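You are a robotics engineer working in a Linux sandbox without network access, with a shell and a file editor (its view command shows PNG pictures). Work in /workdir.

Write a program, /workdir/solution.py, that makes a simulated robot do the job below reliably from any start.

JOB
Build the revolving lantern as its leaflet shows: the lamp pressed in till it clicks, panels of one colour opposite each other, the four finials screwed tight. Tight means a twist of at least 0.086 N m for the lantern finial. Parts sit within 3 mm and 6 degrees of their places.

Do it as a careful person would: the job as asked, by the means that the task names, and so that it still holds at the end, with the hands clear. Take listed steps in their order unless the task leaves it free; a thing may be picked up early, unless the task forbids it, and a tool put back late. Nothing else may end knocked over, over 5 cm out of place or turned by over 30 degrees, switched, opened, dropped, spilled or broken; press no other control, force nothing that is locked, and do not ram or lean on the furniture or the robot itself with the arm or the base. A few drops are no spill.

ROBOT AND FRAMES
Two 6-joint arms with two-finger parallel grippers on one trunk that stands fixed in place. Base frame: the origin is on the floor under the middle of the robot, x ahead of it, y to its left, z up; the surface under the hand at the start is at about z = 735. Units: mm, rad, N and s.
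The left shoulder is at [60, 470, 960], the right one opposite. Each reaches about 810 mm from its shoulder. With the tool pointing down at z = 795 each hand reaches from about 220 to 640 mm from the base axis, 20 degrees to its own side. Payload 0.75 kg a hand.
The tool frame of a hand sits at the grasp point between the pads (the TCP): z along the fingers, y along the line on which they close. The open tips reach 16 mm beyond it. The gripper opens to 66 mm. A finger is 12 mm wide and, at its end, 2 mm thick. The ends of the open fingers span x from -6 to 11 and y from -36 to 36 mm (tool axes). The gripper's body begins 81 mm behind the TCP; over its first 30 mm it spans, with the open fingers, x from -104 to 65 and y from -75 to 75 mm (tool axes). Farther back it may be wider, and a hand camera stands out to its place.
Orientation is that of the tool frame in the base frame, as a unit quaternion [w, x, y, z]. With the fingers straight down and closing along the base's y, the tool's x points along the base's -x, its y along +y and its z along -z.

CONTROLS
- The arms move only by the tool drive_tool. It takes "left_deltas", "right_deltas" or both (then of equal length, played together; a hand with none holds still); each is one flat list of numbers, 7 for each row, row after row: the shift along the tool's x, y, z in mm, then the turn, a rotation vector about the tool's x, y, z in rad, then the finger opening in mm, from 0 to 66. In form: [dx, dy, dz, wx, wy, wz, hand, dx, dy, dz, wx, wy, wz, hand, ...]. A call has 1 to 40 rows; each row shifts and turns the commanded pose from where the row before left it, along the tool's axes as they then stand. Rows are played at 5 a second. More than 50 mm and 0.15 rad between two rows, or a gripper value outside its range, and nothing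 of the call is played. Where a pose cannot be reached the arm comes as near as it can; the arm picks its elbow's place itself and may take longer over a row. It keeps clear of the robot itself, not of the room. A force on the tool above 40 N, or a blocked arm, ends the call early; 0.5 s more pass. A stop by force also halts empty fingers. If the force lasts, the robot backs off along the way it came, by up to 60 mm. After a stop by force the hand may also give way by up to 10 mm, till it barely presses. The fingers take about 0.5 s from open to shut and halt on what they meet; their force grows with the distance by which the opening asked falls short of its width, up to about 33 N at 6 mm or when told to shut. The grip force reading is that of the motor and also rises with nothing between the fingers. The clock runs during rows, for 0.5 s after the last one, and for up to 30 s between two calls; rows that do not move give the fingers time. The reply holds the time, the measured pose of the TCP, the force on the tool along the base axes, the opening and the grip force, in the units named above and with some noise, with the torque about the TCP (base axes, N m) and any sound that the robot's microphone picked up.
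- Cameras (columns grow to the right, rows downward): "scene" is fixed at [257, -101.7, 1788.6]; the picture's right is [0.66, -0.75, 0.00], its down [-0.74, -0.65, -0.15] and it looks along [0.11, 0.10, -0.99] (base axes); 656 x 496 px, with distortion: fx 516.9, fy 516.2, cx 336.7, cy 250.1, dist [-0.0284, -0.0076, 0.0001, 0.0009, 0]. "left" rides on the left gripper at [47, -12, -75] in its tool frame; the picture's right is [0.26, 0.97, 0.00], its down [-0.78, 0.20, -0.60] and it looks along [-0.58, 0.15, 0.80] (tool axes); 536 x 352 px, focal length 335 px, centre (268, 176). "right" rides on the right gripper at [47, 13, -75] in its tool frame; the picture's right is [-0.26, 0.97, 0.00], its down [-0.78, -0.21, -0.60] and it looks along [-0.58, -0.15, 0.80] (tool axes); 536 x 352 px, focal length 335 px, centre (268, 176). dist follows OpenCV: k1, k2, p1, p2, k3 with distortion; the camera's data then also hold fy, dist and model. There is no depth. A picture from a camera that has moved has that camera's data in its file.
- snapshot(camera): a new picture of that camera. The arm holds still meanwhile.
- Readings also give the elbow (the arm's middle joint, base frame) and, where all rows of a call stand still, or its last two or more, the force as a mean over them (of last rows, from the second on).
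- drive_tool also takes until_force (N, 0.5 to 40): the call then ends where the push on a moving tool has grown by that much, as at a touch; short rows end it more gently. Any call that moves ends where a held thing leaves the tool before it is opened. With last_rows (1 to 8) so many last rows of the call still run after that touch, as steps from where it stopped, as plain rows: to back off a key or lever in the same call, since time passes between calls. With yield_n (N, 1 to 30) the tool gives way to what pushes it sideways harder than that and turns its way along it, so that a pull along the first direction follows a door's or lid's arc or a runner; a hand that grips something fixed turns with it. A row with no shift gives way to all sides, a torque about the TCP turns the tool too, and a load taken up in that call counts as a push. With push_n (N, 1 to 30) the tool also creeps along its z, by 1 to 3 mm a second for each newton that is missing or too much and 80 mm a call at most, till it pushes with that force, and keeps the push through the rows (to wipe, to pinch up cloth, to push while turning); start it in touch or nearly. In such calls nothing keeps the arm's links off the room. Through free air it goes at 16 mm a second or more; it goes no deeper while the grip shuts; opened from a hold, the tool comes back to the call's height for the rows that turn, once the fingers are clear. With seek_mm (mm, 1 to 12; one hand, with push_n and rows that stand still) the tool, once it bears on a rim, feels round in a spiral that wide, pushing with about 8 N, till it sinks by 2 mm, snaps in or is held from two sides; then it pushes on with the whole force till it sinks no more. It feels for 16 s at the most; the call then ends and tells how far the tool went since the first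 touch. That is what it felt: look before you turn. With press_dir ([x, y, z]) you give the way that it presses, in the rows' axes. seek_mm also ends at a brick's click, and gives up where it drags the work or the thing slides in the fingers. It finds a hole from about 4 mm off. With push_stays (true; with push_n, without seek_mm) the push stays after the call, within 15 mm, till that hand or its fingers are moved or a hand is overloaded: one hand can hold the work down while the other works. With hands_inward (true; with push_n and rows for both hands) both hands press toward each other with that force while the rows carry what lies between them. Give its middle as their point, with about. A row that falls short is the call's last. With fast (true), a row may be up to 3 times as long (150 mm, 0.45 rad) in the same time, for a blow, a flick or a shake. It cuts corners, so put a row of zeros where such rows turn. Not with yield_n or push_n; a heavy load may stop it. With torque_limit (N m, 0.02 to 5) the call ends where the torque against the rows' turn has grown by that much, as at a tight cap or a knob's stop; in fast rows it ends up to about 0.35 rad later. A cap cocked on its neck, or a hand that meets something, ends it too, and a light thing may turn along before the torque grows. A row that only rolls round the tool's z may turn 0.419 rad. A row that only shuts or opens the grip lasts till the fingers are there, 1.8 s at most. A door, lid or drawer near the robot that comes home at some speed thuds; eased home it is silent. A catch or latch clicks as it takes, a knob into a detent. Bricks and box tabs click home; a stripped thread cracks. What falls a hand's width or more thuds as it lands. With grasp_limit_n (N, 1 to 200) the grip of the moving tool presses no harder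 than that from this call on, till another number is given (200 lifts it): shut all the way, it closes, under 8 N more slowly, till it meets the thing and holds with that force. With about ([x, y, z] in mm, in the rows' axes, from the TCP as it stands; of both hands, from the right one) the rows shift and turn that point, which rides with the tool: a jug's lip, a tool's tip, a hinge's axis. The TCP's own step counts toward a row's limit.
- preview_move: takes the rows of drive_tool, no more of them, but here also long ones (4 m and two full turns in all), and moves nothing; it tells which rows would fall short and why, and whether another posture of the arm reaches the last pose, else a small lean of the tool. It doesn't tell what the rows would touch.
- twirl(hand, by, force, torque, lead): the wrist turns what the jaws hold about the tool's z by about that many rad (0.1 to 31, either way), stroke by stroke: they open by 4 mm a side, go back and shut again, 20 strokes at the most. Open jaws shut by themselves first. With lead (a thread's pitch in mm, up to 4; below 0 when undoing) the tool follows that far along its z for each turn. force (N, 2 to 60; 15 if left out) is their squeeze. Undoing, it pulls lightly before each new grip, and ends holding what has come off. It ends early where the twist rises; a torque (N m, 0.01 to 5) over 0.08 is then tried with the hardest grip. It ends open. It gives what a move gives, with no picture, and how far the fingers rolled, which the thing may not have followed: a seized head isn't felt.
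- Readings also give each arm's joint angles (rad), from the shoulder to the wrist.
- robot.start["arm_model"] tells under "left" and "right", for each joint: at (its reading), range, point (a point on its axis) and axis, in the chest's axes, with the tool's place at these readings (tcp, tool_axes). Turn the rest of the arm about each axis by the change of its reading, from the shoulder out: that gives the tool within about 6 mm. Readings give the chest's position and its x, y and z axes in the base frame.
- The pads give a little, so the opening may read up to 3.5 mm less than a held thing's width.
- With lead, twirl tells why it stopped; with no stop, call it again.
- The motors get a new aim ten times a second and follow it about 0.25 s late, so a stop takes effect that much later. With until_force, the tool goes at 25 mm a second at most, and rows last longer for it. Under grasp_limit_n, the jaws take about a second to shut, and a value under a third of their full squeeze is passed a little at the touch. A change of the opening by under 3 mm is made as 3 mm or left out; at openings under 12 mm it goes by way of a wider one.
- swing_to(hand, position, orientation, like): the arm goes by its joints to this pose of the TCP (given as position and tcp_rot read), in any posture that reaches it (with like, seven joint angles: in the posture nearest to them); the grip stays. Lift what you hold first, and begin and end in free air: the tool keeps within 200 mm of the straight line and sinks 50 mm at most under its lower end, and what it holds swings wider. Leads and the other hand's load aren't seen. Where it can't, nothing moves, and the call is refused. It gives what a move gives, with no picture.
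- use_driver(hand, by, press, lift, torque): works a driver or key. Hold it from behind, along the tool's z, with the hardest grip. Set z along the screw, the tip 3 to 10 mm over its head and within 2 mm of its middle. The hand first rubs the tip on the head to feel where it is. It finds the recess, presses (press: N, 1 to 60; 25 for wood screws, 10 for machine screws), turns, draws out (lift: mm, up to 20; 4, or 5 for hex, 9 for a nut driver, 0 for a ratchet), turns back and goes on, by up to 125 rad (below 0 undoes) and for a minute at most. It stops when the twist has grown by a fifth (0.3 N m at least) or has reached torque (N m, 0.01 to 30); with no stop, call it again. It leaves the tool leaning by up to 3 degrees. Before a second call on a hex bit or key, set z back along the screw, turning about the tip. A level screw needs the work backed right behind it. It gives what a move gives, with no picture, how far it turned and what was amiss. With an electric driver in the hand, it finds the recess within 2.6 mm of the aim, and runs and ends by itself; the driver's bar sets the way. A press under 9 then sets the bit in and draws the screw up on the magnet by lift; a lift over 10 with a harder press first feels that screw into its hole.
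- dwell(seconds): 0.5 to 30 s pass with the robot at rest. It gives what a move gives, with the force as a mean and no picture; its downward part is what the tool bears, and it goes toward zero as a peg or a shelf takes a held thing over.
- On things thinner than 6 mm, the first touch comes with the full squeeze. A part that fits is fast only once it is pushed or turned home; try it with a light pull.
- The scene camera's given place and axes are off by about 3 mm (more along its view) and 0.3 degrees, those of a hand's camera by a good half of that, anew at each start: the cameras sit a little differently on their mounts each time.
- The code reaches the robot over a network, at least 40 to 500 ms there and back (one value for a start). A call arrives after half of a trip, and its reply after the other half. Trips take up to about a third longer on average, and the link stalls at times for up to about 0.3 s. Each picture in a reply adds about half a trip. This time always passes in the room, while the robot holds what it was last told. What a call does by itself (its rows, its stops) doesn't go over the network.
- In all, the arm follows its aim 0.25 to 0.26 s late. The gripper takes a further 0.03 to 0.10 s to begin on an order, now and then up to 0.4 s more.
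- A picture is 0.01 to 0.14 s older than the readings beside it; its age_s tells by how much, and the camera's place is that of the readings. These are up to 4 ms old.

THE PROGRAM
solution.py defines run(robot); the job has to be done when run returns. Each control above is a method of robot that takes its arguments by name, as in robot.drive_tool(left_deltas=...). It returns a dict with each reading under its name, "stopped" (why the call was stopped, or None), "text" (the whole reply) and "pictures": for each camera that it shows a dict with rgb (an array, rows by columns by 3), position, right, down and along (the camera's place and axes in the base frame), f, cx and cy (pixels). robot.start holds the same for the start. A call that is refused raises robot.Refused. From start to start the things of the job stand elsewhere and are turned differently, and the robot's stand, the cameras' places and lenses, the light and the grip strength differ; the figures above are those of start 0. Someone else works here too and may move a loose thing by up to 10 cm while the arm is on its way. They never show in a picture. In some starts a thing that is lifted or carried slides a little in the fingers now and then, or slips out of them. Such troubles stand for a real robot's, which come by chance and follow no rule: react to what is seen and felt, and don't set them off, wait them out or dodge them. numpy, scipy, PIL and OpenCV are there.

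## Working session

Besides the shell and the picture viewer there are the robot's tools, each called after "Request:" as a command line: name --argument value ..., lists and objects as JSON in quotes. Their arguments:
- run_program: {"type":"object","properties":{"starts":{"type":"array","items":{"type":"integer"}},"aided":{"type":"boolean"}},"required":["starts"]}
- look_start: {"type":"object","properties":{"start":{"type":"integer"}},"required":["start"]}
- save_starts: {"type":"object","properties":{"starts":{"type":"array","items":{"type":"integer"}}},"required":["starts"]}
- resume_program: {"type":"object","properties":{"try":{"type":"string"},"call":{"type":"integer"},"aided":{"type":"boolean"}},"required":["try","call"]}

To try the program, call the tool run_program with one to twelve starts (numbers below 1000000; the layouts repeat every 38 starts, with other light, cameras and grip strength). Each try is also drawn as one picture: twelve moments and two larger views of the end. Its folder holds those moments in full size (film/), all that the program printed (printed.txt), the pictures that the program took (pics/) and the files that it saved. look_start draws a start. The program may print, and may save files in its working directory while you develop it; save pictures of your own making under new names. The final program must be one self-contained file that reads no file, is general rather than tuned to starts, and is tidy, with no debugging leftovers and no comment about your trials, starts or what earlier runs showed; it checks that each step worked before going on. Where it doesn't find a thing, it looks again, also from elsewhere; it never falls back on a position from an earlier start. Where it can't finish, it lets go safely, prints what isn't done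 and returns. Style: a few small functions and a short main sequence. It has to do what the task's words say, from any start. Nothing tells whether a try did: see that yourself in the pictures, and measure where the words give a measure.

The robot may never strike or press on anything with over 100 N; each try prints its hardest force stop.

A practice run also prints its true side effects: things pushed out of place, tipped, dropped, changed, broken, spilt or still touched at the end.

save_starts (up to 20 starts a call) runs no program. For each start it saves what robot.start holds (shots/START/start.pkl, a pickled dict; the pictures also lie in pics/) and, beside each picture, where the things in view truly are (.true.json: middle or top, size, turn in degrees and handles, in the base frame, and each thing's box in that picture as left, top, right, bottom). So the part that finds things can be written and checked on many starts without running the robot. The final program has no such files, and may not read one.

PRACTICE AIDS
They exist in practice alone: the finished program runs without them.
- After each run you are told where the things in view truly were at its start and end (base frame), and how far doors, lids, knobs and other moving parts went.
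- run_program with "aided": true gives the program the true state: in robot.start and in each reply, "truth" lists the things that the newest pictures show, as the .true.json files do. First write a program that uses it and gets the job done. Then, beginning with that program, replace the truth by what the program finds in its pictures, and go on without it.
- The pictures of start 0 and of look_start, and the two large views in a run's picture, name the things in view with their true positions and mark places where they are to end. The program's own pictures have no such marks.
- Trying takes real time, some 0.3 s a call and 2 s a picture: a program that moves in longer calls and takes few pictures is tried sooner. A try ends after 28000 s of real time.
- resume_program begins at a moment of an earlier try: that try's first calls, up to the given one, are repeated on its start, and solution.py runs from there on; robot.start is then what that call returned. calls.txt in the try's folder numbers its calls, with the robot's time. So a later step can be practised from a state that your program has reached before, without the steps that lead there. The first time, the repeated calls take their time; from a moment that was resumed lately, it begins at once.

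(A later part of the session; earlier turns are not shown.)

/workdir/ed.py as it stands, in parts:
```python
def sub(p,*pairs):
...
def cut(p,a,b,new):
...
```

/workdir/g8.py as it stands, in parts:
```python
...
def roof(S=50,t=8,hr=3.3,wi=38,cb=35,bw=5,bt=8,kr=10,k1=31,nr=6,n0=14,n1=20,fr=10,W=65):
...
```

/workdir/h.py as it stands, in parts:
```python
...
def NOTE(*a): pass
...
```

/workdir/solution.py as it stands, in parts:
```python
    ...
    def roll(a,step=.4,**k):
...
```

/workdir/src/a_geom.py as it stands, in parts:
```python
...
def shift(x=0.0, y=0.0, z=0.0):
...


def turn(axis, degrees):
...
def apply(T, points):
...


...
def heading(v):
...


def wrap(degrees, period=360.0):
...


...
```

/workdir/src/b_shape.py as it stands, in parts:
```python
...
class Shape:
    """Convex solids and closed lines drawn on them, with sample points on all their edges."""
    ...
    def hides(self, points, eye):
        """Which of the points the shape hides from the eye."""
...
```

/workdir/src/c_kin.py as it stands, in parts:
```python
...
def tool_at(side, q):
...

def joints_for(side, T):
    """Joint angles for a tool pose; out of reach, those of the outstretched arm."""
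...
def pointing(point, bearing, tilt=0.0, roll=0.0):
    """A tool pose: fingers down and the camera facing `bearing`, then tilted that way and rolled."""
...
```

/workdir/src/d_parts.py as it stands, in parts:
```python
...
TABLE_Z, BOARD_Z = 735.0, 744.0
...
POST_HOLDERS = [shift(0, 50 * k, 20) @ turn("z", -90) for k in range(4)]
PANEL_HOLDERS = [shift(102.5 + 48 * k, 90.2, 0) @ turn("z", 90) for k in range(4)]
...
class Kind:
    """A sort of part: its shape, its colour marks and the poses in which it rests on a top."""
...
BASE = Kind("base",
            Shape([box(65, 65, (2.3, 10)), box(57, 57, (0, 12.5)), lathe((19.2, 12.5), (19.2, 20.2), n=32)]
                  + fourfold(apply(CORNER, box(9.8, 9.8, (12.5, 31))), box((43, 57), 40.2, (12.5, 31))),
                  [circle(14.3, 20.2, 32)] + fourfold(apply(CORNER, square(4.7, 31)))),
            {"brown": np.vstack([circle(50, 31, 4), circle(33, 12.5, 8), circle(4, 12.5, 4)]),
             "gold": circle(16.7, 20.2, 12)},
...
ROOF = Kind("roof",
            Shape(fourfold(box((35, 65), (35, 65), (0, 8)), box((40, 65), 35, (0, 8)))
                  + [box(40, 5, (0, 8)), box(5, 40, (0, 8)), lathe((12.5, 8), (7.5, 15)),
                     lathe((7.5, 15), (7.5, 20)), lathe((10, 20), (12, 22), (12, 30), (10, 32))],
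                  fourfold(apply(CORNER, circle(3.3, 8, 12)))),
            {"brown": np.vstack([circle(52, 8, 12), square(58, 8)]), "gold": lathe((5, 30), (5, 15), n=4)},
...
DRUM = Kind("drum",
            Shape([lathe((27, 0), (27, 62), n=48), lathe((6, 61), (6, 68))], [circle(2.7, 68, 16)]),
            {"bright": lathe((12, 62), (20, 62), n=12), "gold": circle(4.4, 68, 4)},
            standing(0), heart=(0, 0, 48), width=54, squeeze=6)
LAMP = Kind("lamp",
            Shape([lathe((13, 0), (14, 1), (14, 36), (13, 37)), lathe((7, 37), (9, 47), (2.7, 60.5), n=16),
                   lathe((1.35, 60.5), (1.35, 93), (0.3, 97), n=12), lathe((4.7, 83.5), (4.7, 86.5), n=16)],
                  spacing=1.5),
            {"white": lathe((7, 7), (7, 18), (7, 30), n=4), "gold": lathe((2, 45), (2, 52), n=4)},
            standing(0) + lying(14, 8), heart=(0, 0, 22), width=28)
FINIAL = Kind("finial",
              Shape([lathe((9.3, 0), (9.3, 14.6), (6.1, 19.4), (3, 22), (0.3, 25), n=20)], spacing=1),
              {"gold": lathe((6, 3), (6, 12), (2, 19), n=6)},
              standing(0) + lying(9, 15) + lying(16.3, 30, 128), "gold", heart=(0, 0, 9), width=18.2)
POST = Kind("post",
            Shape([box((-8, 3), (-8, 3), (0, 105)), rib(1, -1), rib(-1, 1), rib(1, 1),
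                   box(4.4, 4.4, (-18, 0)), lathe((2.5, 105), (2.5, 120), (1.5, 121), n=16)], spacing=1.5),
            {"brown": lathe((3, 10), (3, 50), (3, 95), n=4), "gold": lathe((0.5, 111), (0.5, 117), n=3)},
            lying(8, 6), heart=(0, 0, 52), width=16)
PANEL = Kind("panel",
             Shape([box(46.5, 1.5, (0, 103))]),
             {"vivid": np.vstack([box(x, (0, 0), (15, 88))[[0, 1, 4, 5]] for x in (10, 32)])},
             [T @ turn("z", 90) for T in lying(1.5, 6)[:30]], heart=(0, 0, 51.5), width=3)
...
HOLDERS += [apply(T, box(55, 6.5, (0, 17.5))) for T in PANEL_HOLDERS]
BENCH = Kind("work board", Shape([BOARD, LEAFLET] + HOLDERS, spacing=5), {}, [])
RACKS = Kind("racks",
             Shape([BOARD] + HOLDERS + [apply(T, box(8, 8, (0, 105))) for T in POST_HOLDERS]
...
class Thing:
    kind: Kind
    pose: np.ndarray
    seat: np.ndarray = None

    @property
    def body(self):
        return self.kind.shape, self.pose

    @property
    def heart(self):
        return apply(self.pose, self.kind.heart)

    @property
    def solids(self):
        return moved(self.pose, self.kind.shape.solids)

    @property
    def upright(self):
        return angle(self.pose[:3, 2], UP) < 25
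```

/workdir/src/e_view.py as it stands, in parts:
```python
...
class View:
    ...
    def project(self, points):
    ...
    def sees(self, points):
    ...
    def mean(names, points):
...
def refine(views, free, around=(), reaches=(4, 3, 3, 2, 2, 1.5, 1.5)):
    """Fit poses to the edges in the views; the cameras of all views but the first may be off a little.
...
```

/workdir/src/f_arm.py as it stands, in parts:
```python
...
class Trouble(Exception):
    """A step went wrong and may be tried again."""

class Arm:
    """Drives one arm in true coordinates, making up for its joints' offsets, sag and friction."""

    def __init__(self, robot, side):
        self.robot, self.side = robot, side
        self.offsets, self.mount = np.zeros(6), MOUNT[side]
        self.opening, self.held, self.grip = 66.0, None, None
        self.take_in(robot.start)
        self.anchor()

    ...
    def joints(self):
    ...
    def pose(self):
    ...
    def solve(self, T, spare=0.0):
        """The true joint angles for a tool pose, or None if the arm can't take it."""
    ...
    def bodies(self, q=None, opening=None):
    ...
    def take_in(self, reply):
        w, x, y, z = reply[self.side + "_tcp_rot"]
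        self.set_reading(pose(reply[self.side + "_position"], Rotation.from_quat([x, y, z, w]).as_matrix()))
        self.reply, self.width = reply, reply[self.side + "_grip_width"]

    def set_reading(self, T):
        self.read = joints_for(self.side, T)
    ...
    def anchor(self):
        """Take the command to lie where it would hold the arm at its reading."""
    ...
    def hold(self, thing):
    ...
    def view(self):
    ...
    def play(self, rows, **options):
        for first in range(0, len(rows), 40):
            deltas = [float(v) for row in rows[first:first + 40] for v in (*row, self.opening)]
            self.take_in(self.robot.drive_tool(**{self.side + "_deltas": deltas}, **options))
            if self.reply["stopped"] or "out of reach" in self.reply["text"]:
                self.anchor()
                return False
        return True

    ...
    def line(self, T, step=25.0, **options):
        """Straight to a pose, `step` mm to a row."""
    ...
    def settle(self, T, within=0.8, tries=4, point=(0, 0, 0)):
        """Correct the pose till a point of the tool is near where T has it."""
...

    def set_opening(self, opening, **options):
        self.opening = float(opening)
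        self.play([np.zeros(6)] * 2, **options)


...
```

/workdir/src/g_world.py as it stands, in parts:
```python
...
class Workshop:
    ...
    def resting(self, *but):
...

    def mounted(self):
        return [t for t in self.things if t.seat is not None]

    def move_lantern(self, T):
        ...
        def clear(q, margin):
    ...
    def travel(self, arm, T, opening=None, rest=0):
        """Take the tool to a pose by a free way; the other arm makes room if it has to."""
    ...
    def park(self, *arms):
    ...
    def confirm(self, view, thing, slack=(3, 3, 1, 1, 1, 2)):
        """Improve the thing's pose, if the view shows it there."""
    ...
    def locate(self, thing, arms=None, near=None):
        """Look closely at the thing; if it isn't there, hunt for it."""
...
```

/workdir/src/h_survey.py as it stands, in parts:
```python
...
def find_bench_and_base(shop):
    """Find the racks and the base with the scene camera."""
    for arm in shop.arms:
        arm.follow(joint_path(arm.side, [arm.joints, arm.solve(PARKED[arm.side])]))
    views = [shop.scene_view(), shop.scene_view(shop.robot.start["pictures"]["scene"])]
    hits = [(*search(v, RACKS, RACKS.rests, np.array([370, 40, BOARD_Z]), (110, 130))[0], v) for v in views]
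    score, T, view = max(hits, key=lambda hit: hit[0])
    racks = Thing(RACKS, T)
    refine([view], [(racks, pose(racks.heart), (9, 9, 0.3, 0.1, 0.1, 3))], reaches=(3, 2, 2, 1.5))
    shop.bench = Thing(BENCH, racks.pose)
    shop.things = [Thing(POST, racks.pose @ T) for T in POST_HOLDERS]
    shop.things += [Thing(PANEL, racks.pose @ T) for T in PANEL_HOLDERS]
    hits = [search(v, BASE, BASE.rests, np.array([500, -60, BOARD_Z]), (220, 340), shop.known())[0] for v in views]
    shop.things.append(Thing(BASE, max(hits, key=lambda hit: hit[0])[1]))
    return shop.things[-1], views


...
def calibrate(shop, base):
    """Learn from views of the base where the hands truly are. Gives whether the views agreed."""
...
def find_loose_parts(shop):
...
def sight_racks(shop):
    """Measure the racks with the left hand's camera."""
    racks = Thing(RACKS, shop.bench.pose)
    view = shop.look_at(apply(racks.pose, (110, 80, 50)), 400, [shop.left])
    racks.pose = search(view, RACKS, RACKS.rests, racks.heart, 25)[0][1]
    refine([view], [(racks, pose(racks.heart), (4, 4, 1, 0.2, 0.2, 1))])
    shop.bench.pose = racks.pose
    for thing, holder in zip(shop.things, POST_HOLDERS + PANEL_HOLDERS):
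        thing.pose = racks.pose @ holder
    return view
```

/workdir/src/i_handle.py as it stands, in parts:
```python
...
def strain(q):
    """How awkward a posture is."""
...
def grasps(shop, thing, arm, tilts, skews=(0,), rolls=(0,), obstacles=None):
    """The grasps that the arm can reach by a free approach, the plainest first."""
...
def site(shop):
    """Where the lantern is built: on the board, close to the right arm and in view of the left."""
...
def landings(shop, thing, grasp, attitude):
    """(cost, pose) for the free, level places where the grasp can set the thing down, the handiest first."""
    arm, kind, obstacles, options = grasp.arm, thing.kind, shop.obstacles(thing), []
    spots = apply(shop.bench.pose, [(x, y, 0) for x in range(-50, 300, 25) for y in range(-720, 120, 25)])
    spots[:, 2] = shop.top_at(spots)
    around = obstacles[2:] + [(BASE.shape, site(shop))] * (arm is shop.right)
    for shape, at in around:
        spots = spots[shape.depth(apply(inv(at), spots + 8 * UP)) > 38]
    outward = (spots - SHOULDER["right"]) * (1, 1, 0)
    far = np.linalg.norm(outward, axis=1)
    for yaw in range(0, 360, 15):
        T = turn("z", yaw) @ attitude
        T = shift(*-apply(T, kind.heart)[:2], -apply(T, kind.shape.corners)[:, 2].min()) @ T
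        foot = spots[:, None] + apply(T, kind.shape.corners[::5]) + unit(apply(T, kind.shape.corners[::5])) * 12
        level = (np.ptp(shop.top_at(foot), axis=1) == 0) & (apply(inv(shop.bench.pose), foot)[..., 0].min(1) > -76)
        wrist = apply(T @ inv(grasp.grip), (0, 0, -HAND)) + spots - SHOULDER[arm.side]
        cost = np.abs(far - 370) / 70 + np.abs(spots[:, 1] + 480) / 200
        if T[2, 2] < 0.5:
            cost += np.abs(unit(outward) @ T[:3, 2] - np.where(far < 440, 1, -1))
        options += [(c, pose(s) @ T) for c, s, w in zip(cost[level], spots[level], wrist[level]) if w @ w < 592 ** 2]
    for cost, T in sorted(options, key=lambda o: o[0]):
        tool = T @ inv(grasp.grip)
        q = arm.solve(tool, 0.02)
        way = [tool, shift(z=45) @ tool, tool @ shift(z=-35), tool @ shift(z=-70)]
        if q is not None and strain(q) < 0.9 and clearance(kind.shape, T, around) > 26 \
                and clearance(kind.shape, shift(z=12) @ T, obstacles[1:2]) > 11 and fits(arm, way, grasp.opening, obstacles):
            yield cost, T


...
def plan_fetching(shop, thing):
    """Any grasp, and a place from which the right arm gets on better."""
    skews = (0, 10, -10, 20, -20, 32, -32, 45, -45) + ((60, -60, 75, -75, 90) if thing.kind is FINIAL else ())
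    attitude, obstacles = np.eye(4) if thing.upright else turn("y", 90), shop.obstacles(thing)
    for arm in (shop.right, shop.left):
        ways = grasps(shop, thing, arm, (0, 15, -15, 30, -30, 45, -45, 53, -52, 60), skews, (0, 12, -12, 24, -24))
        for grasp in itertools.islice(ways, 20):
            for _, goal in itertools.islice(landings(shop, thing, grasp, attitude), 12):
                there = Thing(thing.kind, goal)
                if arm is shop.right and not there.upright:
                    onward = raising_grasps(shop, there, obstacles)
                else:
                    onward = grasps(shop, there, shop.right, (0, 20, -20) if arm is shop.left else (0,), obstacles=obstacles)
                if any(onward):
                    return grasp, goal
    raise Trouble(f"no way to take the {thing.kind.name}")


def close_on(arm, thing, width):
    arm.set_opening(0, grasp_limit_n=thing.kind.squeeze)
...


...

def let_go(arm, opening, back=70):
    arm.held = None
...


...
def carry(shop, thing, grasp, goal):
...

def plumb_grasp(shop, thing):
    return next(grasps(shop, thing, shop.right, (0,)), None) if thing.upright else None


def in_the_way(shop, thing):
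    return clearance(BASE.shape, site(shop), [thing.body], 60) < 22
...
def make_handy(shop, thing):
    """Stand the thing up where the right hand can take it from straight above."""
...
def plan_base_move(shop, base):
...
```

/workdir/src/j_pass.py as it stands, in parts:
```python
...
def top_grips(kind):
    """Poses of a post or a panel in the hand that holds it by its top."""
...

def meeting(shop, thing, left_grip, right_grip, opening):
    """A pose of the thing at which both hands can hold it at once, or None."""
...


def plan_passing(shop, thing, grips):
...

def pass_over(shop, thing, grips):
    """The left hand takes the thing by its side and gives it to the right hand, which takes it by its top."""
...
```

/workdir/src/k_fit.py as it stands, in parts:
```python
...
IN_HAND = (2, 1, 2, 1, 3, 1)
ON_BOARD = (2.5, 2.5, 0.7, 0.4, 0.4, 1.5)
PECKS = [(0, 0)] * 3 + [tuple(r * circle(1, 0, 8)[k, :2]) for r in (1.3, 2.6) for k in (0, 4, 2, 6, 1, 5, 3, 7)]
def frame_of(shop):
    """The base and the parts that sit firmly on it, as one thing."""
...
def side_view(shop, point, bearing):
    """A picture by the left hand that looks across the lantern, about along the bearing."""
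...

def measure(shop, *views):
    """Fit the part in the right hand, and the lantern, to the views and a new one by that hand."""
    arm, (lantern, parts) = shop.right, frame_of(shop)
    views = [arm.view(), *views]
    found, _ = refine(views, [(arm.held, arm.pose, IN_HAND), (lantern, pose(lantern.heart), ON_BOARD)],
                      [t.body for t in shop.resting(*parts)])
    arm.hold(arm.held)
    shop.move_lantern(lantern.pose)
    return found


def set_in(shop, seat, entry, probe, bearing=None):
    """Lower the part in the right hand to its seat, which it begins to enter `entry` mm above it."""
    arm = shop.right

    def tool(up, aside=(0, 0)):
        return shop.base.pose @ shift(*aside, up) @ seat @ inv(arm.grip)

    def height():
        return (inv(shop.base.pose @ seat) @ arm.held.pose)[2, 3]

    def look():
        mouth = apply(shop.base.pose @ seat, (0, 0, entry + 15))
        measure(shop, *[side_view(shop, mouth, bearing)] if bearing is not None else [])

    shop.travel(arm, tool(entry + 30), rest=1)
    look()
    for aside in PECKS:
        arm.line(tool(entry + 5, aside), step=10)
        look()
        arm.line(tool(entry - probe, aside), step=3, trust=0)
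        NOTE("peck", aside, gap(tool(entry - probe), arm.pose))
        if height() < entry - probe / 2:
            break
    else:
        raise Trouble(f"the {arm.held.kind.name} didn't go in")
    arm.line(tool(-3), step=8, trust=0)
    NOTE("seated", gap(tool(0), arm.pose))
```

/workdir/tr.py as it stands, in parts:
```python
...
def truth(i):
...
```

```bash
cd /workdir; for r in 013 014; do grep -v '  search' runs/${r}_start3/log.txt | cut -c1-220 | head -40; echo; done; cat runs/014_start3/solution.py; cat runs/012_start3/solution.py runs/011_start3/solution.py; grep -h -i heard runs/*/replies.txt | sort | uniq -c
```

```text
[176 352s]   fit v[0] lamp 0.66 (382.3 -469.5 735.4 | yaw -2.0 lean 0.6>50) d[-0.8 -0.6  0.4]
[176 352s] > pick  lamp[ 382. -469.  757.] G(right [ 382.4 -469.4  763.4] tilt0 w28)
[179 359s] > close_on right lamp[ 382. -469.  757.] 28
[180 360s] < close_on True right w26.3 f33 cpu0
[180 360s] < pick None cpu0
[181 360s]   fit v[1] lamp 0.59 (383.0 -471.1 736.3 | yaw -1.6 lean 1.0>142) d[-0.7 -0.5 -1.1]; base 0.00 (363.5 -215.9 744.3 | yaw 0.0 lean 0.4>95) d[0. 0. 0.]
[181 360s] grip (-0.0 -0.7 26.3 | yaw -178.0 lean 179.2>45)
[184 364s]   fit v[2] lamp 0.55 (359.7 -216.0 802.5 | yaw 45.2 lean 0.5>128) d[ 0.1  0.  -0.2]; base 0.85 (363.3 -216.1 744.5 | yaw 0.0 lean 0.2>156) d[-0.3 -0.3  0.1]
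[184 364s] grip (0.0 -0.8 26.1 | yaw -178.0 lean 178.9>43)
[186 365s]   fit v[3] lamp 0.62 (364.1 -216.5 768.6 | yaw 45.1 lean 0.3>73) d[-0.2 -0.   0.2]; base 0.79 (363.5 -216.1 744.3 | yaw 0.2 lean 0.5>-169) d[ 0.1 -0.  -0.2]
[186 365s] grip (0.0 -0.8 26.3 | yaw -178.0 lean 179.2>55)
[186 365s] err [ 0.69 -0.42 11.78 -0.35  0.53 -0.09]
[188 366s]   fit v[4] lamp 0.63 (364.3 -216.6 768.8 | yaw 44.9 lean 0.6>-163) d[ 0.1 -0.  -0.1]; base 0.84 (363.4 -216.1 744.5 | yaw 0.2 lean 0.6>-169) d[-0.1 -0.   0.2]
[188 366s] grip (0.0 -0.8 26.2 | yaw -178.0 lean 179.1>50)
[188 366s] err [ 1.03 -0.49 11.75  0.07 -0.01 -0.3 ]
[190 367s]   fit v[5] lamp 0.65 (364.5 -216.8 768.6 | yaw 45.1 lean 0.6>176) d[-0.1 -0.   0.2]; base 0.82 (363.4 -216.2 744.4 | yaw 0.2 lean 0.5>-171) d[-0.  -0.  -0.2]
[190 367s] grip (-0.0 -0.8 26.3 | yaw -177.9 lean 179.2>57)
[190 367s] err [ 1.28 -0.58 11.76 -0.12 -0.08 -0.09]
[190 367s] SAVED hover
[191 380s]   >> drive_tool {'stopped': 'stopped in row 10 (right hand): it sank and bears again, or is held from two sides; the commanded pose is now the measured one', 'the right tool went since the first touch': [-8.8,
[191 380s] time_s: 380.4
left_position: [271.7, 564.9, 1010.2]
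left_tcp_rot: [0.005, -0.202, 0.979, 0.022]
left_contact_force: [0.0, 0.0, -0.5]
left_mean force: [0.32, -0.06, 0.04]
left_moment: [-0.01, -0.01, 0.04]
left_grip_width: 65.9
left_gripper_force: 0.1
left_joint angles: [-0.386, -0.419, 0.0, 2.152, -0.04, 1.391, 0.026]
left_elbow: [-3.0, 444.8, 1258.0]
right_position: [358.6, -216.7, 779.2]
right_tcp_rot: [0.016, -0.435, 0.9, -0.013]
right_contact_force: [-1.4, 0.0, -1.0]
right_mean force: [-0.01, -0.63, 10.41]
right_moment: [0.04, -0.28, -0.05]
right_grip_width: 26.6
right_gripper_force: 33.1
right_joint angles: [0.723, 0.459, 0.0, 1.951, -0.054, 0.709, -0.138]
right_elbow: [200.0, -347.1, 1202.1]
right joints allow a turn about the tool's z of: [3.142, -2.793]

[196 385s]   fit v[0] base 0.91 (358.1 -214.3 744.4 | yaw -0.1 lean 0.3>154) d[-0.3 -0.3  0.4]
[198 387s]   fit v[1] lamp 0.60 (357.4 -214.4 757.6 | yaw -0.1 lean 0.4>76) d[-0.5 -0.   0.7]; base 0.88 (357.9 -214.3 744.2 | yaw -0.1 lean 0.4>153) d[-0.2  0.  -0.2]
[198 387s] lamp in base (-0.4 -0.2 13.5 | yaw 0.0 lean 0.5>28)
[200 390s]   fit v[2] drum 0.86 (433.1 -543.5 736.3 | yaw -0.4 lean 0.3>61) d[-0.5 -0.1  1.3]
[200 390s] > pick  drum[ 433. -543.  782.] G(right [ 433.2 -543.3  788.3] tilt0 w54)
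[203 394s] > close_on right drum[ 433. -543.  782.] 54
[204 396s] < close_on True right w52.9 f6 cpu0
[204 396s] < pick None cpu0
[206 398s]   fit v[3] drum 0.65 (431.0 -544.6 795.9 | yaw 0.3 lean 0.9>153) d[-0.3 -0.4 -0. ]; base 0.00 (357.9 -214.3 744.2 | yaw -0.1 lean 0.4>153) d[0. 0. 0.]
[206 398s] grip (-1.5 -0.7 50.8 | yaw 165.1 lean 179.2>23)
[208 402s]   fit v[4] drum 0.65 (358.0 -214.9 871.7 | yaw 60.1 lean 0.9>-177) d[ 0.3  0.1 -1.8]; base 0.85 (357.9 -214.5 744.6 | yaw -0.2 lean 0.3>165) d[-0.  -0.2  0.5]
[208 402s] grip (-1.8 -0.6 49.0 | yaw 164.9 lean 178.6>16)
[210 403s]   fit v[5] drum 0.62 (356.3 -215.5 824.7 | yaw 60.0 lean 0.4>165) d[ 0.  -0.  -0.3]; base 0.87 (356.6 -215.6 743.9 | yaw -0.1 lean 0.2>-177) d[-1.2 -1.2 -0.7]
[210 403s] grip (-1.8 -0.7 48.7 | yaw 164.8 lean 178.5>20)
[210 403s] err [-0.2   0.14 38.81 -0.12 -0.22  0.07]
[212 405s]   fit v[6] drum 0.63 (356.5 -216.1 802.2 | yaw 60.0 lean 0.4>134) d[ 0.   0.  -0.1]; base 0.88 (357.8 -214.5 744.3 | yaw -0.1 lean 0.2>-140) d[1.2 1.1 0.4]
[212 405s] grip (-1.8 -0.8 48.5 | yaw 164.7 lean 178.4>20)
[212 405s] err [-1.15 -1.49 15.87 -0.44 -0.1   0.02]
[212 405s] SAVED hover
[213 406s] err [ 0.87  0.78 11.29  0.27 -0.16  0.05] [0.26, 1.25, 2.37]
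[214 406s]   fit v[7] drum 0.62 (357.8 -214.7 797.2 | yaw 60.1 lean 0.5>-135) d[ 0.   0.  -0.2]; base 0.85 (357.7 -214.7 744.5 | yaw -0.0 lean 0.3>-128) d[-0.1 -0.2  0.2]
[214 406s] grip (-1.8 -0.7 48.3 | yaw 164.7 lean 178.4>20)
[215 408s] err [ 0.75  1.3   6.26  0.29 -0.07 -0.  ] [0.31, 0.63, 2.37]
[216 408s]   fit v[8] drum 0.66 (357.9 -214.3 793.6 | yaw 60.0 lean 0.7>-137) d[ 0.2  0.2 -1.1]; base 0.81 (357.7 -214.5 744.6 | yaw -0.0 lean 0.3>-109) d[0.1 0.1 0.1]
[216 408s] grip (-1.7 -0.6 47.3 | yaw 164.7 lean 178.2>21)
[217 410s] err [-0.33  0.12  1.52 -0.06  0.16 -0.  ] [-2.67, -1.77, 1.7]
[218 410s]   fit v[9] drum 0.70 (356.9 -215.4 788.4 | yaw 60.1 lean 0.1>-126) d[ 0.1  0.  -0.7]; base 0.79 (357.7 -214.6 744.5 | yaw -0.1 lean 0.3>-91) d[-0.  -0.1 -0.1]
[218 410s] grip (-1.6 -0.6 46.6 | yaw 164.6 lean 178.2>21)
[219 411s] err [ 0.9   1.33  0.87  0.23 -0.35  0.1 ] [-2.01, -1.02, 6.78]
[220 411s]   fit v[10] drum 0.69 (358.8 -214.1 787.4 | yaw 60.1 lean 1.2>-153) d[ 0.1  0.  -0.5]; base 0.81 (357.9 -214.5 744.4 | yaw -0.0 lean 0.2>-96) d[ 0.3  0.1 -0. ]
[220 411s] grip (-1.9 -0.8 46.1 | yaw 164.6 lean 177.5>24)
[224 416s]   fit v[11] drum 0.88 (359.2 -215.2 786.2 | yaw 60.0 lean 1.0>133) d[ 0.7  0.3 -0.2]; base 0.84 (358.0 -214.4 744.6 | yaw -0.1 lean 0.2>-178) d[-0.   0.2  0.2]
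[224 416s] drum in base (1.4 -0.8 41.6 | yaw 60.1 lean 0.9>122)
[224 416s] SAVED drum

import sys; sys.path.insert(0,'/workdir')
from rig import *
def measure(shop,arm,base,slack=(2,1,1.5,1,4,1)):
    view=arm.view()
    found,_=h.refine([view],[(arm.held,arm.pose,slack),(base,pose(base.heart),(3,3,1,.5,.5,2))],[t.body for t in shop.resting(base)])
    arm.hold(arm.held); say('grip',desc(arm.grip))
def run(robot):
    shop=begin(robot,(13,'pressed'),192)
    trace('pick','close_on')
    base=shop.things[8]; arm=shop.right
    lamp,=of(shop,LAMP); drum,=of(shop,DRUM)
    let_go(arm,41,90)
    shop.locate(base,[arm]); lamp.pose=base.pose@shift(z=12.5)
    view=shop.look_at(lamp.heart+[0,0,30],170,[arm],but=lamp)
    h.refine([view],[(lamp,pose(lamp.heart),(3,3,3,3,3,1)),(base,pose(base.heart),(3,3,1,.5,.5,2))])
    say('lamp in base',desc(inv(base.pose)@lamp.pose))
    shop.locate(drum,[arm]); g=plumb_grasp(shop,drum); h.pick(shop,drum,g)
    arm.line(shift(z=60)@arm.pose)
    measure(shop,arm,base)
    seats=[shift(z=12.5+86.5-57)@turn('z',a) for a in range(0,360,15)]
    seat=min(seats,key=lambda s:strain(joints_for('right',base.pose@s@inv(arm.grip))))
    shop.travel(arm,shift(z=85)@base.pose@seat@inv(arm.grip),rest=1)
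    measure(shop,arm,base)
    for up in (40,16):
        arm.line(shift(z=up)@base.pose@seat@inv(arm.grip),step=10)
        measure(shop,arm,base)
        say('err',gap(base.pose@seat,drum.pose)*[1,1,1,57,57,57])
    save(shop,'hover')
    for up in (10,5,1,-3):
        arm.line(shift(z=up)@base.pose@seat@inv(arm.grip),step=3,trust=0,rest=2)
        say('err',gap(base.pose@seat,drum.pose)*[1,1,1,57,57,57],arm.reply['right_mean force'])
        measure(shop,arm,base)
    let_go(arm,66,60); drum.pose=base.pose@seat
    view=shop.look_at(drum.heart,170,[arm],but=drum)
    h.refine([view],[(drum,pose(drum.heart),(3,3,5,3,3,1)),(base,pose(base.heart),(3,3,1,.5,.5,2))])
    say('drum in base',desc(inv(base.pose)@drum.pose))
    save(shop,'drum')
import sys; sys.path.insert(0,'/workdir')
from rig import *
def run(robot):
    shop=begin(robot,(11,'survey'),31)
    trace('pick','close_on','put_down','next_move','plan_base_move','make_handy')
    base=shop.things[8]
    loose=sorted(shop.things[9:],key=lambda t:np.linalg.norm(t.heart-SHOULDER['right']))
    first=[t for t in loose if in_the_way(shop,t)]
    for t in first: h.make_handy(shop,t)
    save(shop,'clear')
    shop.locate(base,[shop.right])
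    h.carry(shop,base,*h.plan_base_move(shop,base))
    shop.locate(base,[shop.right])
    save(shop,'base')
    for t in loose:
        if t not in first:
            try: h.make_handy(shop,t)
            except Trouble as e: say('TROUBLE',e)
    save(shop,'handy')
import sys; sys.path.insert(0,'/workdir')
from rig import *
def run(robot):
    shop=begin(robot)
    f=h.fit_arms
    def fa(*a):
        r=f(*a); say('cal',desc(r[0]),r[1].round(1)); return r
    h.fit_arms=fa
    base,views=find_bench_and_base(shop)
    say(calibrate(shop,base),shop.scene_shift)
    for a in shop.arms: say(np.degrees(a.offsets),gap(MOUNT[a.side],a.mount)*[1,1,1,57,57,57])
    find_loose_parts(shop)
    for t in shop.things[8:]: say(t.kind.name,t.heart,desc(t.pose))
    save(shop,'survey')
      1 heard: snap
```

```bash
cd /workdir
python - <<'E'
from tr import truth
for i in range(38):
    print(i,''.join(t['name'][0] for t in sorted([t for t in truth(i) if 'panel' in t['name']],key=lambda t:t['centre'])),end='; ')
E
python - <<'E'
import sys; sys.path.insert(0,'/workdir')
from ed import *
sub('src/f_arm.py',
("        self.opening, self.held, self.grip = 66.0, None, None\n","        self.opening, self.held, self.grip, self.sounds = 66.0, None, None, []\n"),
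("""        self.reply, self.width = reply, reply[self.side + "_grip_width"]
""","""        self.reply, self.width = reply, reply[self.side + "_grip_width"]
        self.sounds.append(reply.get("heard") or "")
"""),
("""            if self.reply["stopped"] or "out of reach" in self.reply["text"]:
""","""            if self.held and self.width < 0.3:
                thing, self.held = self.held, None
                thing.pose = pose(UP * (BOARD_Z - thing.heart[2])) @ thing.pose
                self.anchor()
                raise Trouble(f"the {thing.kind.name} slipped from the {self.side} hand")
            if self.reply["stopped"] or "out of reach" in self.reply["text"]:
"""),
("""    def set_opening(self""","""    def roll(self, by):
        n = math.ceil(abs(by) / 0.4)
        self.aim[5] += by
        if not self.play([(0, 0, 0, 0, 0, by / n)] * n):
            raise Trouble(f"the {self.side} wrist was stopped: {self.reply['stopped']}")

    @property
    def twist(self):
        \"\"\"The torque that the last joint works against, friction included.\"\"\"
        return -self.pose[:3, 2] @ self.reply[self.side + "_moment"]

    def set_opening(self"""))
sub('src/d_parts.py',("""RACKS = Kind(""","""TOWER = Shape([box(65, 65, (0, 170))], spacing=5)
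RACKS = Kind("""))
sub('src/g_world.py',
("""    def mounted(self):""","""    def loose(self, *kinds):
        \"\"\"The things of these kinds that are not yet part of the lantern; one that is in a hand comes first.\"\"\"
        things = [t for t in self.things if t.kind in kinds and t.seat is None]
        return sorted(things, key=lambda t: t not in (self.left.held, self.right.held))

    def mounted(self):"""))
sub('src/i_handle.py',
("    around = obstacles[2:] + [(BASE.shape, site(shop))] * (arm is shop.right)\n","    obstacles += [(TOWER, site(shop))] * (arm is shop.right)\n    around = obstacles[2:]\n"),
("""def plumb_grasp(shop, thing):
    return next(grasps(shop, thing, shop.right, (0,)), None) if thing.upright else None
""","""def plumb_grasp(shop, thing):
    \"\"\"A grasp from straight above that will still be free when the lantern has grown, or None.\"\"\"
    obstacles = shop.obstacles(thing) + [(TOWER, site(shop))] * (thing.kind in (ROOF, FINIAL))
    return next(grasps(shop, thing, shop.right, (0,), obstacles=obstacles), None) if thing.upright else None
"""))
cut('src/j_pass.py','def pass_over(',None,'''def take_by_side(shop, thing, grips):
    pick(shop, thing, plan_passing(shop, thing, grips)[0])
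    shop.left.line(shift(z=30) @ shop.left.pose, step=8)


def pass_over(shop, thing, grips):
    """The left hand takes the thing by its side and gives it to the right hand, which takes it by its top."""
    (left, right), opening = shop.arms, thing.kind.width + 13
    if left.held is not thing:
        take_by_side(shop, thing, grips)
    meetings = ((grip, meeting(shop, thing, left.grip, grip, opening, 6)) for grip in grips)
    grip, T = next((m for m in meetings if m[1] is not None), (None, None))
    if T is None:
        raise Trouble(f"the hands can't meet at the {thing.kind.name}")
    shop.travel(left, T @ inv(left.grip))
    shop.travel(right, shift(z=60) @ thing.pose @ inv(grip), opening, rest=1)
    refine([right.view()], [(thing, left.pose, (3, 3, 3, 1.5, 3, 1.5))], left.bodies()[:1])
    left.hold(thing)
    reach_and_close(right, thing, thing.pose @ inv(grip), thing.kind.width, 1)
    right.hold(thing)
    let_go(left, opening + 8)
''')
sub('src/j_pass.py',("right_grip, opening):","right_grip, opening, apart=9):"),("[:2]) > 9 \\","[:2]) > apart \\"))
cut('src/i_handle.py','def close_on(','def let_go(','''def reach_and_close(arm, thing, tool, width, within):
    """Go in along the fingers and shut them; if they don't meet the thing's width, go back."""
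    before, opening = arm.pose, arm.opening
    try:
        arm.line(tool @ shift(z=-28))
        arm.line(tool, step=8)
        arm.settle(tool, within, 3)
        arm.set_opening(0, grasp_limit_n=thing.kind.squeeze)
        if not max(width - 6, 0.4) < arm.width < width + 9:
            raise Trouble(f"the fingers missed the {thing.kind.name}")
    except Trouble:
        arm.set_opening(opening)
        arm.line(before)
        raise


def pick(shop, thing, grasp):
    arm, heart = grasp.arm, thing.heart
    shop.travel(arm, grasp.tool @ shift(z=-70), grasp.opening, rest=1)
    if not shop.confirm(arm.view(), thing):
        raise Trouble(f"the {thing.kind.name} isn't where it was")
    tool = pose((thing.heart - heart) * (1, 1, 0)) @ grasp.tool
    reach_and_close(arm, thing, tool, grasp.width, 1.3)
    slip = inv(arm.pose) @ tool[:, 3]
    arm.held, arm.grip = thing, shift(slip[0], 0, slip[2]) @ grasp.grip


''')
cut('src/k_fit.py','def measure(',None,'''def measure(shop, *views):
    """Fit the part in the right hand, and the lantern, to the views and a new one by that hand."""
    arm, (lantern, parts) = shop.right, frame_of(shop)
    part = Thing(arm.held.kind, arm.held.pose)
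    found, _ = refine([arm.view(), *views], [(part, arm.pose, IN_HAND), (lantern, pose(lantern.heart), ON_BOARD)],
                      [t.body for t in shop.resting(*parts)])
    if found[1] < 0.4:
        raise Trouble("the lantern isn't where it was")
    arm.held.pose = part.pose
    arm.hold(arm.held)
    shop.move_lantern(lantern.pose)


def tool_over(shop, seat, up, aside=(0, 0)):
    return shop.base.pose @ shift(*aside, up) @ seat @ inv(shop.right.grip)


def height_over(shop, seat):
    return (inv(shop.base.pose @ seat) @ shop.right.held.pose)[2, 3]


def easiest(shop, seat, step):
    """The seat, turned by so many steps that it suits the right arm best."""
    seats = [seat @ turn("z", a) for a in range(0, 360, step)]
    return min(seats, key=lambda s: strain(joints_for("right", tool_over(shop, s, 0))))


def feel_in(shop, seat, entry, probe, bearing=None, above=30):
    """Start the part in the right hand into its seat, which it begins to enter `entry` mm above it."""
    arm = shop.right

    def look():
        mouth = apply(shop.base.pose @ seat, (0, 0, entry + 15))
        measure(shop, *[side_view(shop, mouth, bearing)] if bearing is not None else [])

    shop.travel(arm, tool_over(shop, seat, entry + above), rest=1)
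    look()
    for aside in PECKS:
        arm.line(tool_over(shop, seat, entry + 5, aside), step=10)
        look()
        arm.line(tool_over(shop, seat, entry - probe, aside), step=3, trust=0)
        NOTE("peck", aside, gap(tool_over(shop, seat, entry - probe), arm.pose))
        if height_over(shop, seat) < entry - min(probe, entry) / 2:
            return
    arm.line(tool_over(shop, seat, entry + above), step=10)
    raise Trouble(f"the {arm.held.kind.name} didn't go in")


def lower_home(shop, seat):
    """Lower the part till it bears on its seat; if it sticks, ease it and press a little harder."""
    for press in (3, 5, 7):
        shop.right.line(tool_over(shop, seat, -press), step=8, trust=0)
        NOTE("seated", gap(tool_over(shop, seat, 0), shop.right.pose))
        if height_over(shop, seat) < 2.2:
            return
        shop.right.line(shift(z=4) @ shop.right.pose)
        measure(shop)
    raise Trouble(f"the {shop.right.held.kind.name} sticks above its seat")


def press_till_click(shop, seat):
    arm = shop.right
    arm.sounds.clear()
    for press in range(0, 19, 2):
        arm.line(tool_over(shop, seat, -press), step=4, trust=0)
        NOTE("press", press, gap(tool_over(shop, seat, 0), arm.pose))
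        if any("snap" in sound or "click" in sound for sound in arm.sounds):
            return
    raise Trouble("the lamp didn't click")


def release(shop, seat, back=60):
    """Take the push off the part, leave it in its seat and see that it stays there."""
    arm, part = shop.right, shop.right.held
    arm.line(arm.pose, trust=0)
    let_go(arm, min(66, part.kind.width + 13), back)
    part.pose, part.seat = shop.base.pose @ seat, seat
    seen = Thing(part.kind, part.pose)
    found, _ = refine([arm.view()], [(seen, pose(seen.heart), (2, 2, 2, 2, 2, 2))], shop.obstacles(part)[2:])
    NOTE("left", part.kind.name, found, gap(part.pose, seen.pose))
''')
open('/workdir/src/l_screw.py','w').write('''

# ---------------------------------------------------------------- screwing a finial down

WRIST_SWING = 2.7
FREE_RUN, MOST_RUN = 25, 70
TIGHT = 0.15


def grip_anew(shop, finial):
    """Open, swing the wrist back and shut on the finial again, with the tips just clear of the roof."""
    arm = shop.right

    def level():
        T = shop.base.pose @ pointing(np.r_[apply(inv(shop.base.pose), arm.pose[:3, 3])[:2], 164.5], 0)
        return tool_at("right", np.r_[joints_for("right", T)[:5], arm.joints[5]])

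    arm.held, arm.opening, T = None, 32.0, level()
    arm.line(T, rest=1)
    arm.roll(-WRIST_SWING - arm.read[5])
    arm.settle(pose(T[:3, 3], level()[:3, :3]), 1.5, 2)
    arm.set_opening(0)
    if arm.width < 14:
        raise Trouble("the fingers lost the finial")
    arm.line(shift(z=-3) @ arm.pose, trust=0)


def screw_tight(shop, finial):
    """Turn the finial stroke by stroke till the wrist's torque stands well above that of its free run."""
    arm, turned, free, rise = shop.right, 0, [], [0] * 8
    while turned < MOST_RUN:
        if arm.read[5] > WRIST_SWING - 0.2 or min(rise[-8:]) > 0.03:
            grip_anew(shop, finial)
            rise.append(0)
        by = 0.1 if rise[-1] > 0.06 else 1.8 if turned < FREE_RUN and len(free) > 2 else 0.25
        by = min(by, WRIST_SWING - arm.read[5])
        arm.roll(by)
        turned += by
        free.append(arm.twist)
        rise.append(arm.twist - np.median(free))
        NOTE("roll", round(turned, 2), round(arm.twist, 2), arm.width, apply(inv(shop.base.pose @ finial.seat), arm.pose[:3, 3]))
        if np.mean(rise[-2:]) > TIGHT or np.mean(rise[-8:]) > 0.75 * TIGHT:
            return
    raise Trouble("the finial doesn't get tight")
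''')
open('/workdir/src/m_main.py','w').write('''

# ---------------------------------------------------------------- the steps of the job

def survey(shop):
    base, _ = find_bench_and_base(shop)
    if not calibrate(shop, base):
        raise Trouble("the views of the base disagree")
    find_loose_parts(shop)
    shop.things[9:] = sorted(shop.things[9:], key=lambda t: np.linalg.norm(t.heart - SHOULDER["right"]))


def set_base(shop):
    base = shop.base
    for thing in shop.loose(ROOF, DRUM, LAMP, FINIAL):
        if in_the_way(shop, thing):
            make_handy(shop, thing)
    shop.locate(base, [shop.right])
    if np.linalg.norm(gap(base.pose, site(shop))[:2]) > 15 or abs(wrap(heading(base.pose[:3, 0]), 90)) > 8:
        carry(shop, base, *plan_base_move(shop, base))
        shop.locate(base, [shop.right])
    base.pose = base.pose @ turn("z", -90 * round(heading(base.pose[:3, 0]) / 90))
    base.seat = np.eye(4)


def lay_out(shop):
    """Stand the loose parts within reach; one that is hemmed in by the racks waits till they are empty."""
    for thing in shop.loose(ROOF, DRUM, LAMP, FINIAL):
        try:
            make_handy(shop, thing)
        except NoWay as why:
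            print("for now:", why)
    sight_racks(shop)


def take_from_above(shop, kind):
    thing, arm = shop.loose(kind)[0], shop.right
    if arm.held is not thing:
        make_handy(shop, thing)
        pick(shop, thing, plumb_grasp(shop, thing))
        arm.line(shift(z=50) @ arm.pose, step=12)
    return thing


def fit_lamp(shop):
    take_from_above(shop, LAMP)
    seat = easiest(shop, shift(z=12.5), 15)
    feel_in(shop, seat, 7.7, 5)
    press_till_click(shop, seat)
    release(shop, seat, 90)


def fit_drum(shop):
    take_from_above(shop, DRUM)
    seat = easiest(shop, shift(z=41), 15)
    feel_in(shop, seat, 12, 8, above=75)
    lower_home(shop, seat)
    release(shop, seat)


def free_seat(shop, kind, seats):
    taken = [t.seat[:2, 3] for t in shop.mounted() if t.kind is kind]
    return next(s for s in seats if all(np.linalg.norm(s[:2, 3] - place) > 9 for place in taken))


def fit_post(shop):
    seat = free_seat(shop, POST, [turn("z", a) @ shift(50, 50, 31) @ turn("z", 180) for a in (0, 90, 180, 270)])
    post = shop.loose(POST)[0]
    if shop.right.held is not post:
        grips = sorted(top_grips(POST), key=lambda g: strain(joints_for("right", shop.base.pose @ seat @ inv(g))))
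        pass_over(shop, post, [g for g in grips if shop.right.solve(shop.base.pose @ seat @ inv(g), 0.03) is not None])
    feel_in(shop, seat, 18, 6)
    lower_home(shop, seat)
    release(shop, seat)


def fit_panel(shop):
    panel = shop.loose(PANEL)[0]
    walls = (180, 0) if panel.red else (90, 270)
    seat = free_seat(shop, PANEL, [turn("z", a) @ shift(0, 50, 31) for a in walls])
    if shop.right.held is not panel:
        pass_over(shop, panel, top_grips(PANEL))
    seat = easiest(shop, seat, 180)
    feel_in(shop, seat, 105, 9, -80 if panel.red else -35)
    lower_home(shop, seat)
    release(shop, seat)


def fit_roof(shop):
    take_from_above(shop, ROOF)
    seat = easiest(shop, shift(z=136), 90)
    feel_in(shop, seat, 16, 7, -60)
    lower_home(shop, seat)
    release(shop, seat)


def fit_finial(shop):
    finial = take_from_above(shop, FINIAL)
    seat = free_seat(shop, FINIAL, [turn("z", a) @ shift(50, 50, 144) for a in (0, 180, 90, 270)])
    start = easiest(shop, seat @ shift(z=4.2), 15)
    feel_in(shop, start, 3.8, 6)
    finial.seat = seat
    screw_tight(shop, finial)
    shop.right.held = finial
    release(shop, seat)


STEPS = [("find the parts", survey), ("set the base ready", set_base), ("lay out the parts", lay_out),
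         ("press in the lamp", fit_lamp), ("hang the drum", fit_drum), *[("set in a post", fit_post)] * 4,
         *[("slide in a panel", fit_panel)] * 4, ("lay on the roof", fit_roof),
         *[("screw on a finial", fit_finial)] * 4]


def attempt(shop, step, tries=4):
    for _ in range(tries):
        try:
            step(shop)
            return True
        except Trouble as trouble:
            print("trouble:", trouble)
            NOTE("TROUBLE", trouble)
    return False


def run(robot):
    shop, steps = Workshop(robot), list(STEPS)
    while steps and attempt(shop, steps[0][1]):
        steps.pop(0)
    shop.park(*shop.arms)
    print("not done: " + ", ".join(name for name, _ in steps) if steps else "the lantern is built")
''')
sub('src/f_arm.py',('''class Arm:''','''class NoWay(Trouble):
    """No way was found to do a step as things stand."""


class Arm:'''))
sub('src/i_handle.py',('raise Trouble(f"no way to take the {thing','raise NoWay(f"no way to take the {thing'))
sub('src/d_parts.py',("    seat: np.ndarray = None\n","    seat: np.ndarray = None\n    red: bool = False\n"))
sub('src/h_survey.py',("    shop.things = [Thing(POST, racks.pose @ T) for T in POST_HOLDERS]\n    shop.things += [Thing(PANEL, racks.pose @ T) for T in PANEL_HOLDERS]\n",
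"    shop.things = [Thing(kind, racks.pose @ T) for kind, T in RACKED]\n"),
("""    for thing, holder in zip(shop.things, POST_HOLDERS + PANEL_HOLDERS):
        thing.pose = racks.pose @ holder
    return view
""","""    for thing, (_, holder) in zip(shop.things, RACKED):
        thing.pose = racks.pose @ holder
    for panel in sorted(shop.loose(PANEL), key=lambda panel: yellowness(shop, view, panel))[:2]:
        panel.red = True


def yellowness(shop, view, panel):
    \"\"\"The share of yellow in what the view shows of a panel's faces.\"\"\"
    face = [(x, 0, z) for x in range(-36, 37, 6) for z in range(20, 95, 6)]
    points, eye = apply(panel.pose, face), view.camera[:3, 3]
    points = points[view.sees(points)]
    for shape, at in shop.obstacles(panel):
        points = points[~shape.hides(apply(inv(at), points), apply(inv(at), eye))]
    if len(points) < 12:
        raise Trouble("a panel's colour doesn't show")
    columns, rows = view.project(points).round().astype(int).T
    NOTE("yellow", len(points), view.colours["gold"][rows, columns].mean())
    return view.colours["gold"][rows, columns].mean()
"""))
sub('src/d_parts.py',("BENCH = Kind(","RACKED = [(POST, T) for T in POST_HOLDERS[::-1]] + [(PANEL, T) for T in PANEL_HOLDERS]\nBENCH = Kind("))
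E
grep -n "seat" runs/015_start3/solution.py runs/018_start3/solution.py runs/019_start3/solution.py | head -20; cat runs/019_start3/solution.py; ls runs/01[5-9]*/*workboard* runs/01[5-9]*/*racks* 2>/dev/null
```

```text
0 rryy; 1 rryy; 2 rryy; 3 rryy; 4 rryy; 5 rryy; 6 rryy; 7 rryy; 8 rryy; 9 rryy; 10 rryy; 11 rryy; 12 rryy; 13 rryy; 14 rryy; 15 rryy; 16 rryy; 17 rryy; 18 rryy; 19 rryy; 20 rryy; 21 rryy; 22 rryy; 23 rryy; 24 rryy; 25 rryy; 26 rryy; 27 rryy; 28 rryy; 29 rryy; 30 rryy; 31 rryy; 32 rryy; 33 rryy; 34 rryy; 35 rryy; 36 rryy; 37 rryy; runs/015_start3/solution.py:13:    seat=shift(50,50,31)@turn('z',180)
runs/015_start3/solution.py:14:    grips=sorted(top_grips(POST),key=lambda g:strain(joints_for('right',base.pose@seat@inv(g))))
runs/015_start3/solution.py:18:    shop.travel(arm,shift(z=60)@base.pose@seat@inv(arm.grip),rest=1)
runs/015_start3/solution.py:21:        arm.line(shift(z=up)@base.pose@seat@inv(arm.grip),step=10)
runs/015_start3/solution.py:23:        say('err',gap(base.pose@seat,post.pose)*[1,1,1,57,57,57])
runs/015_start3/solution.py:26:    say('err',gap(base.pose@seat,post.pose)*[1,1,1,57,57,57])
runs/015_start3/solution.py:28:    say('err',gap(base.pose@seat,post.pose)*[1,1,1,57,57,57])
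runs/018_start3/solution.py:7:    base.seat=np.eye(4); of(shop,LAMP)[0].seat=shift(z=12.5); of(shop,DRUM)[0].seat=shift(z=41); shop.things[3].seat=shift(50,50,31)@turn('z',180)
runs/018_start3/solution.py:11:        post=shop.things[k]; seat=turn('z',a)@shift(50,50,31)@turn('z',180)
runs/018_start3/solution.py:12:        grips=sorted(top_grips(POST),key=lambda g:strain(joints_for('right',base.pose@seat@inv(g))))
runs/018_start3/solution.py:14:        set_in(shop,seat,18,6,-60 if k==1 else None)
runs/018_start3/solution.py:15:        say('err',gap(base.pose@seat,post.pose)*[1,1,1,57,57,57])
runs/018_start3/solution.py:16:        let_go(arm,30,60); post.seat=seat; shop.move_lantern(base.pose)
runs/019_start3/solution.py:8:        p=shop.things[k]; seat=turn('z',a)@shift(0,50,31)
runs/019_start3/solution.py:10:        seat=min((seat,seat@turn('z',180)),key=lambda s:strain(joints_for('right',base.pose@s@inv(arm.grip))))
runs/019_start3/solution.py:12:        set_in(shop,seat,105,9,-80 if a%180==0 else -35)
runs/019_start3/solution.py:13:        say('err',gap(base.pose@seat,p.pose)*[1,1,1,57,57,57])
runs/019_start3/solution.py:14:        let_go(arm,16,60); p.seat=seat; shop.move_lantern(base.pose)
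import sys; sys.path.insert(0,'/workdir')
from rig import *
def run(robot):
    shop=begin(robot,(18,'post0'),341)
    trace('pick','close_on')
    base=shop.base; arm=shop.right
    for k,a in ((4,180),(5,0),(6,90),(7,270)):
        p=shop.things[k]; seat=turn('z',a)@shift(0,50,31)
        h.pass_over(shop,p,top_grips(PANEL))
        seat=min((seat,seat@turn('z',180)),key=lambda s:strain(joints_for('right',base.pose@s@inv(arm.grip))))
        save(shop,'passed%d'%k)
        set_in(shop,seat,105,9,-80 if a%180==0 else -35)
        say('err',gap(base.pose@seat,p.pose)*[1,1,1,57,57,57])
        let_go(arm,16,60); p.seat=seat; shop.move_lantern(base.pose)
        view=side_view(shop,p.heart,-80 if a%180==0 else -35); L,parts=frame_of(shop)
        h.refine([view],[(p,pose(p.heart),(2,2,2,2,2,2)),(L,pose(base.heart),(3,3,2,.5,.5,2))],[t.body for t in shop.resting(p,*parts)])
        say('panel in base',desc(inv(L.pose)@p.pose)); shop.move_lantern(L.pose)
        save(shop,'panel%d'%k)
runs/015_start3/state_racks.pkl
runs/015_start3/v000_racks.jpg
runs/015_start3/v000_racks.pkl
runs/016_start3/state_racks.pkl
runs/016_start3/v000_racks.jpg
runs/016_start3/v000_racks.pkl
```

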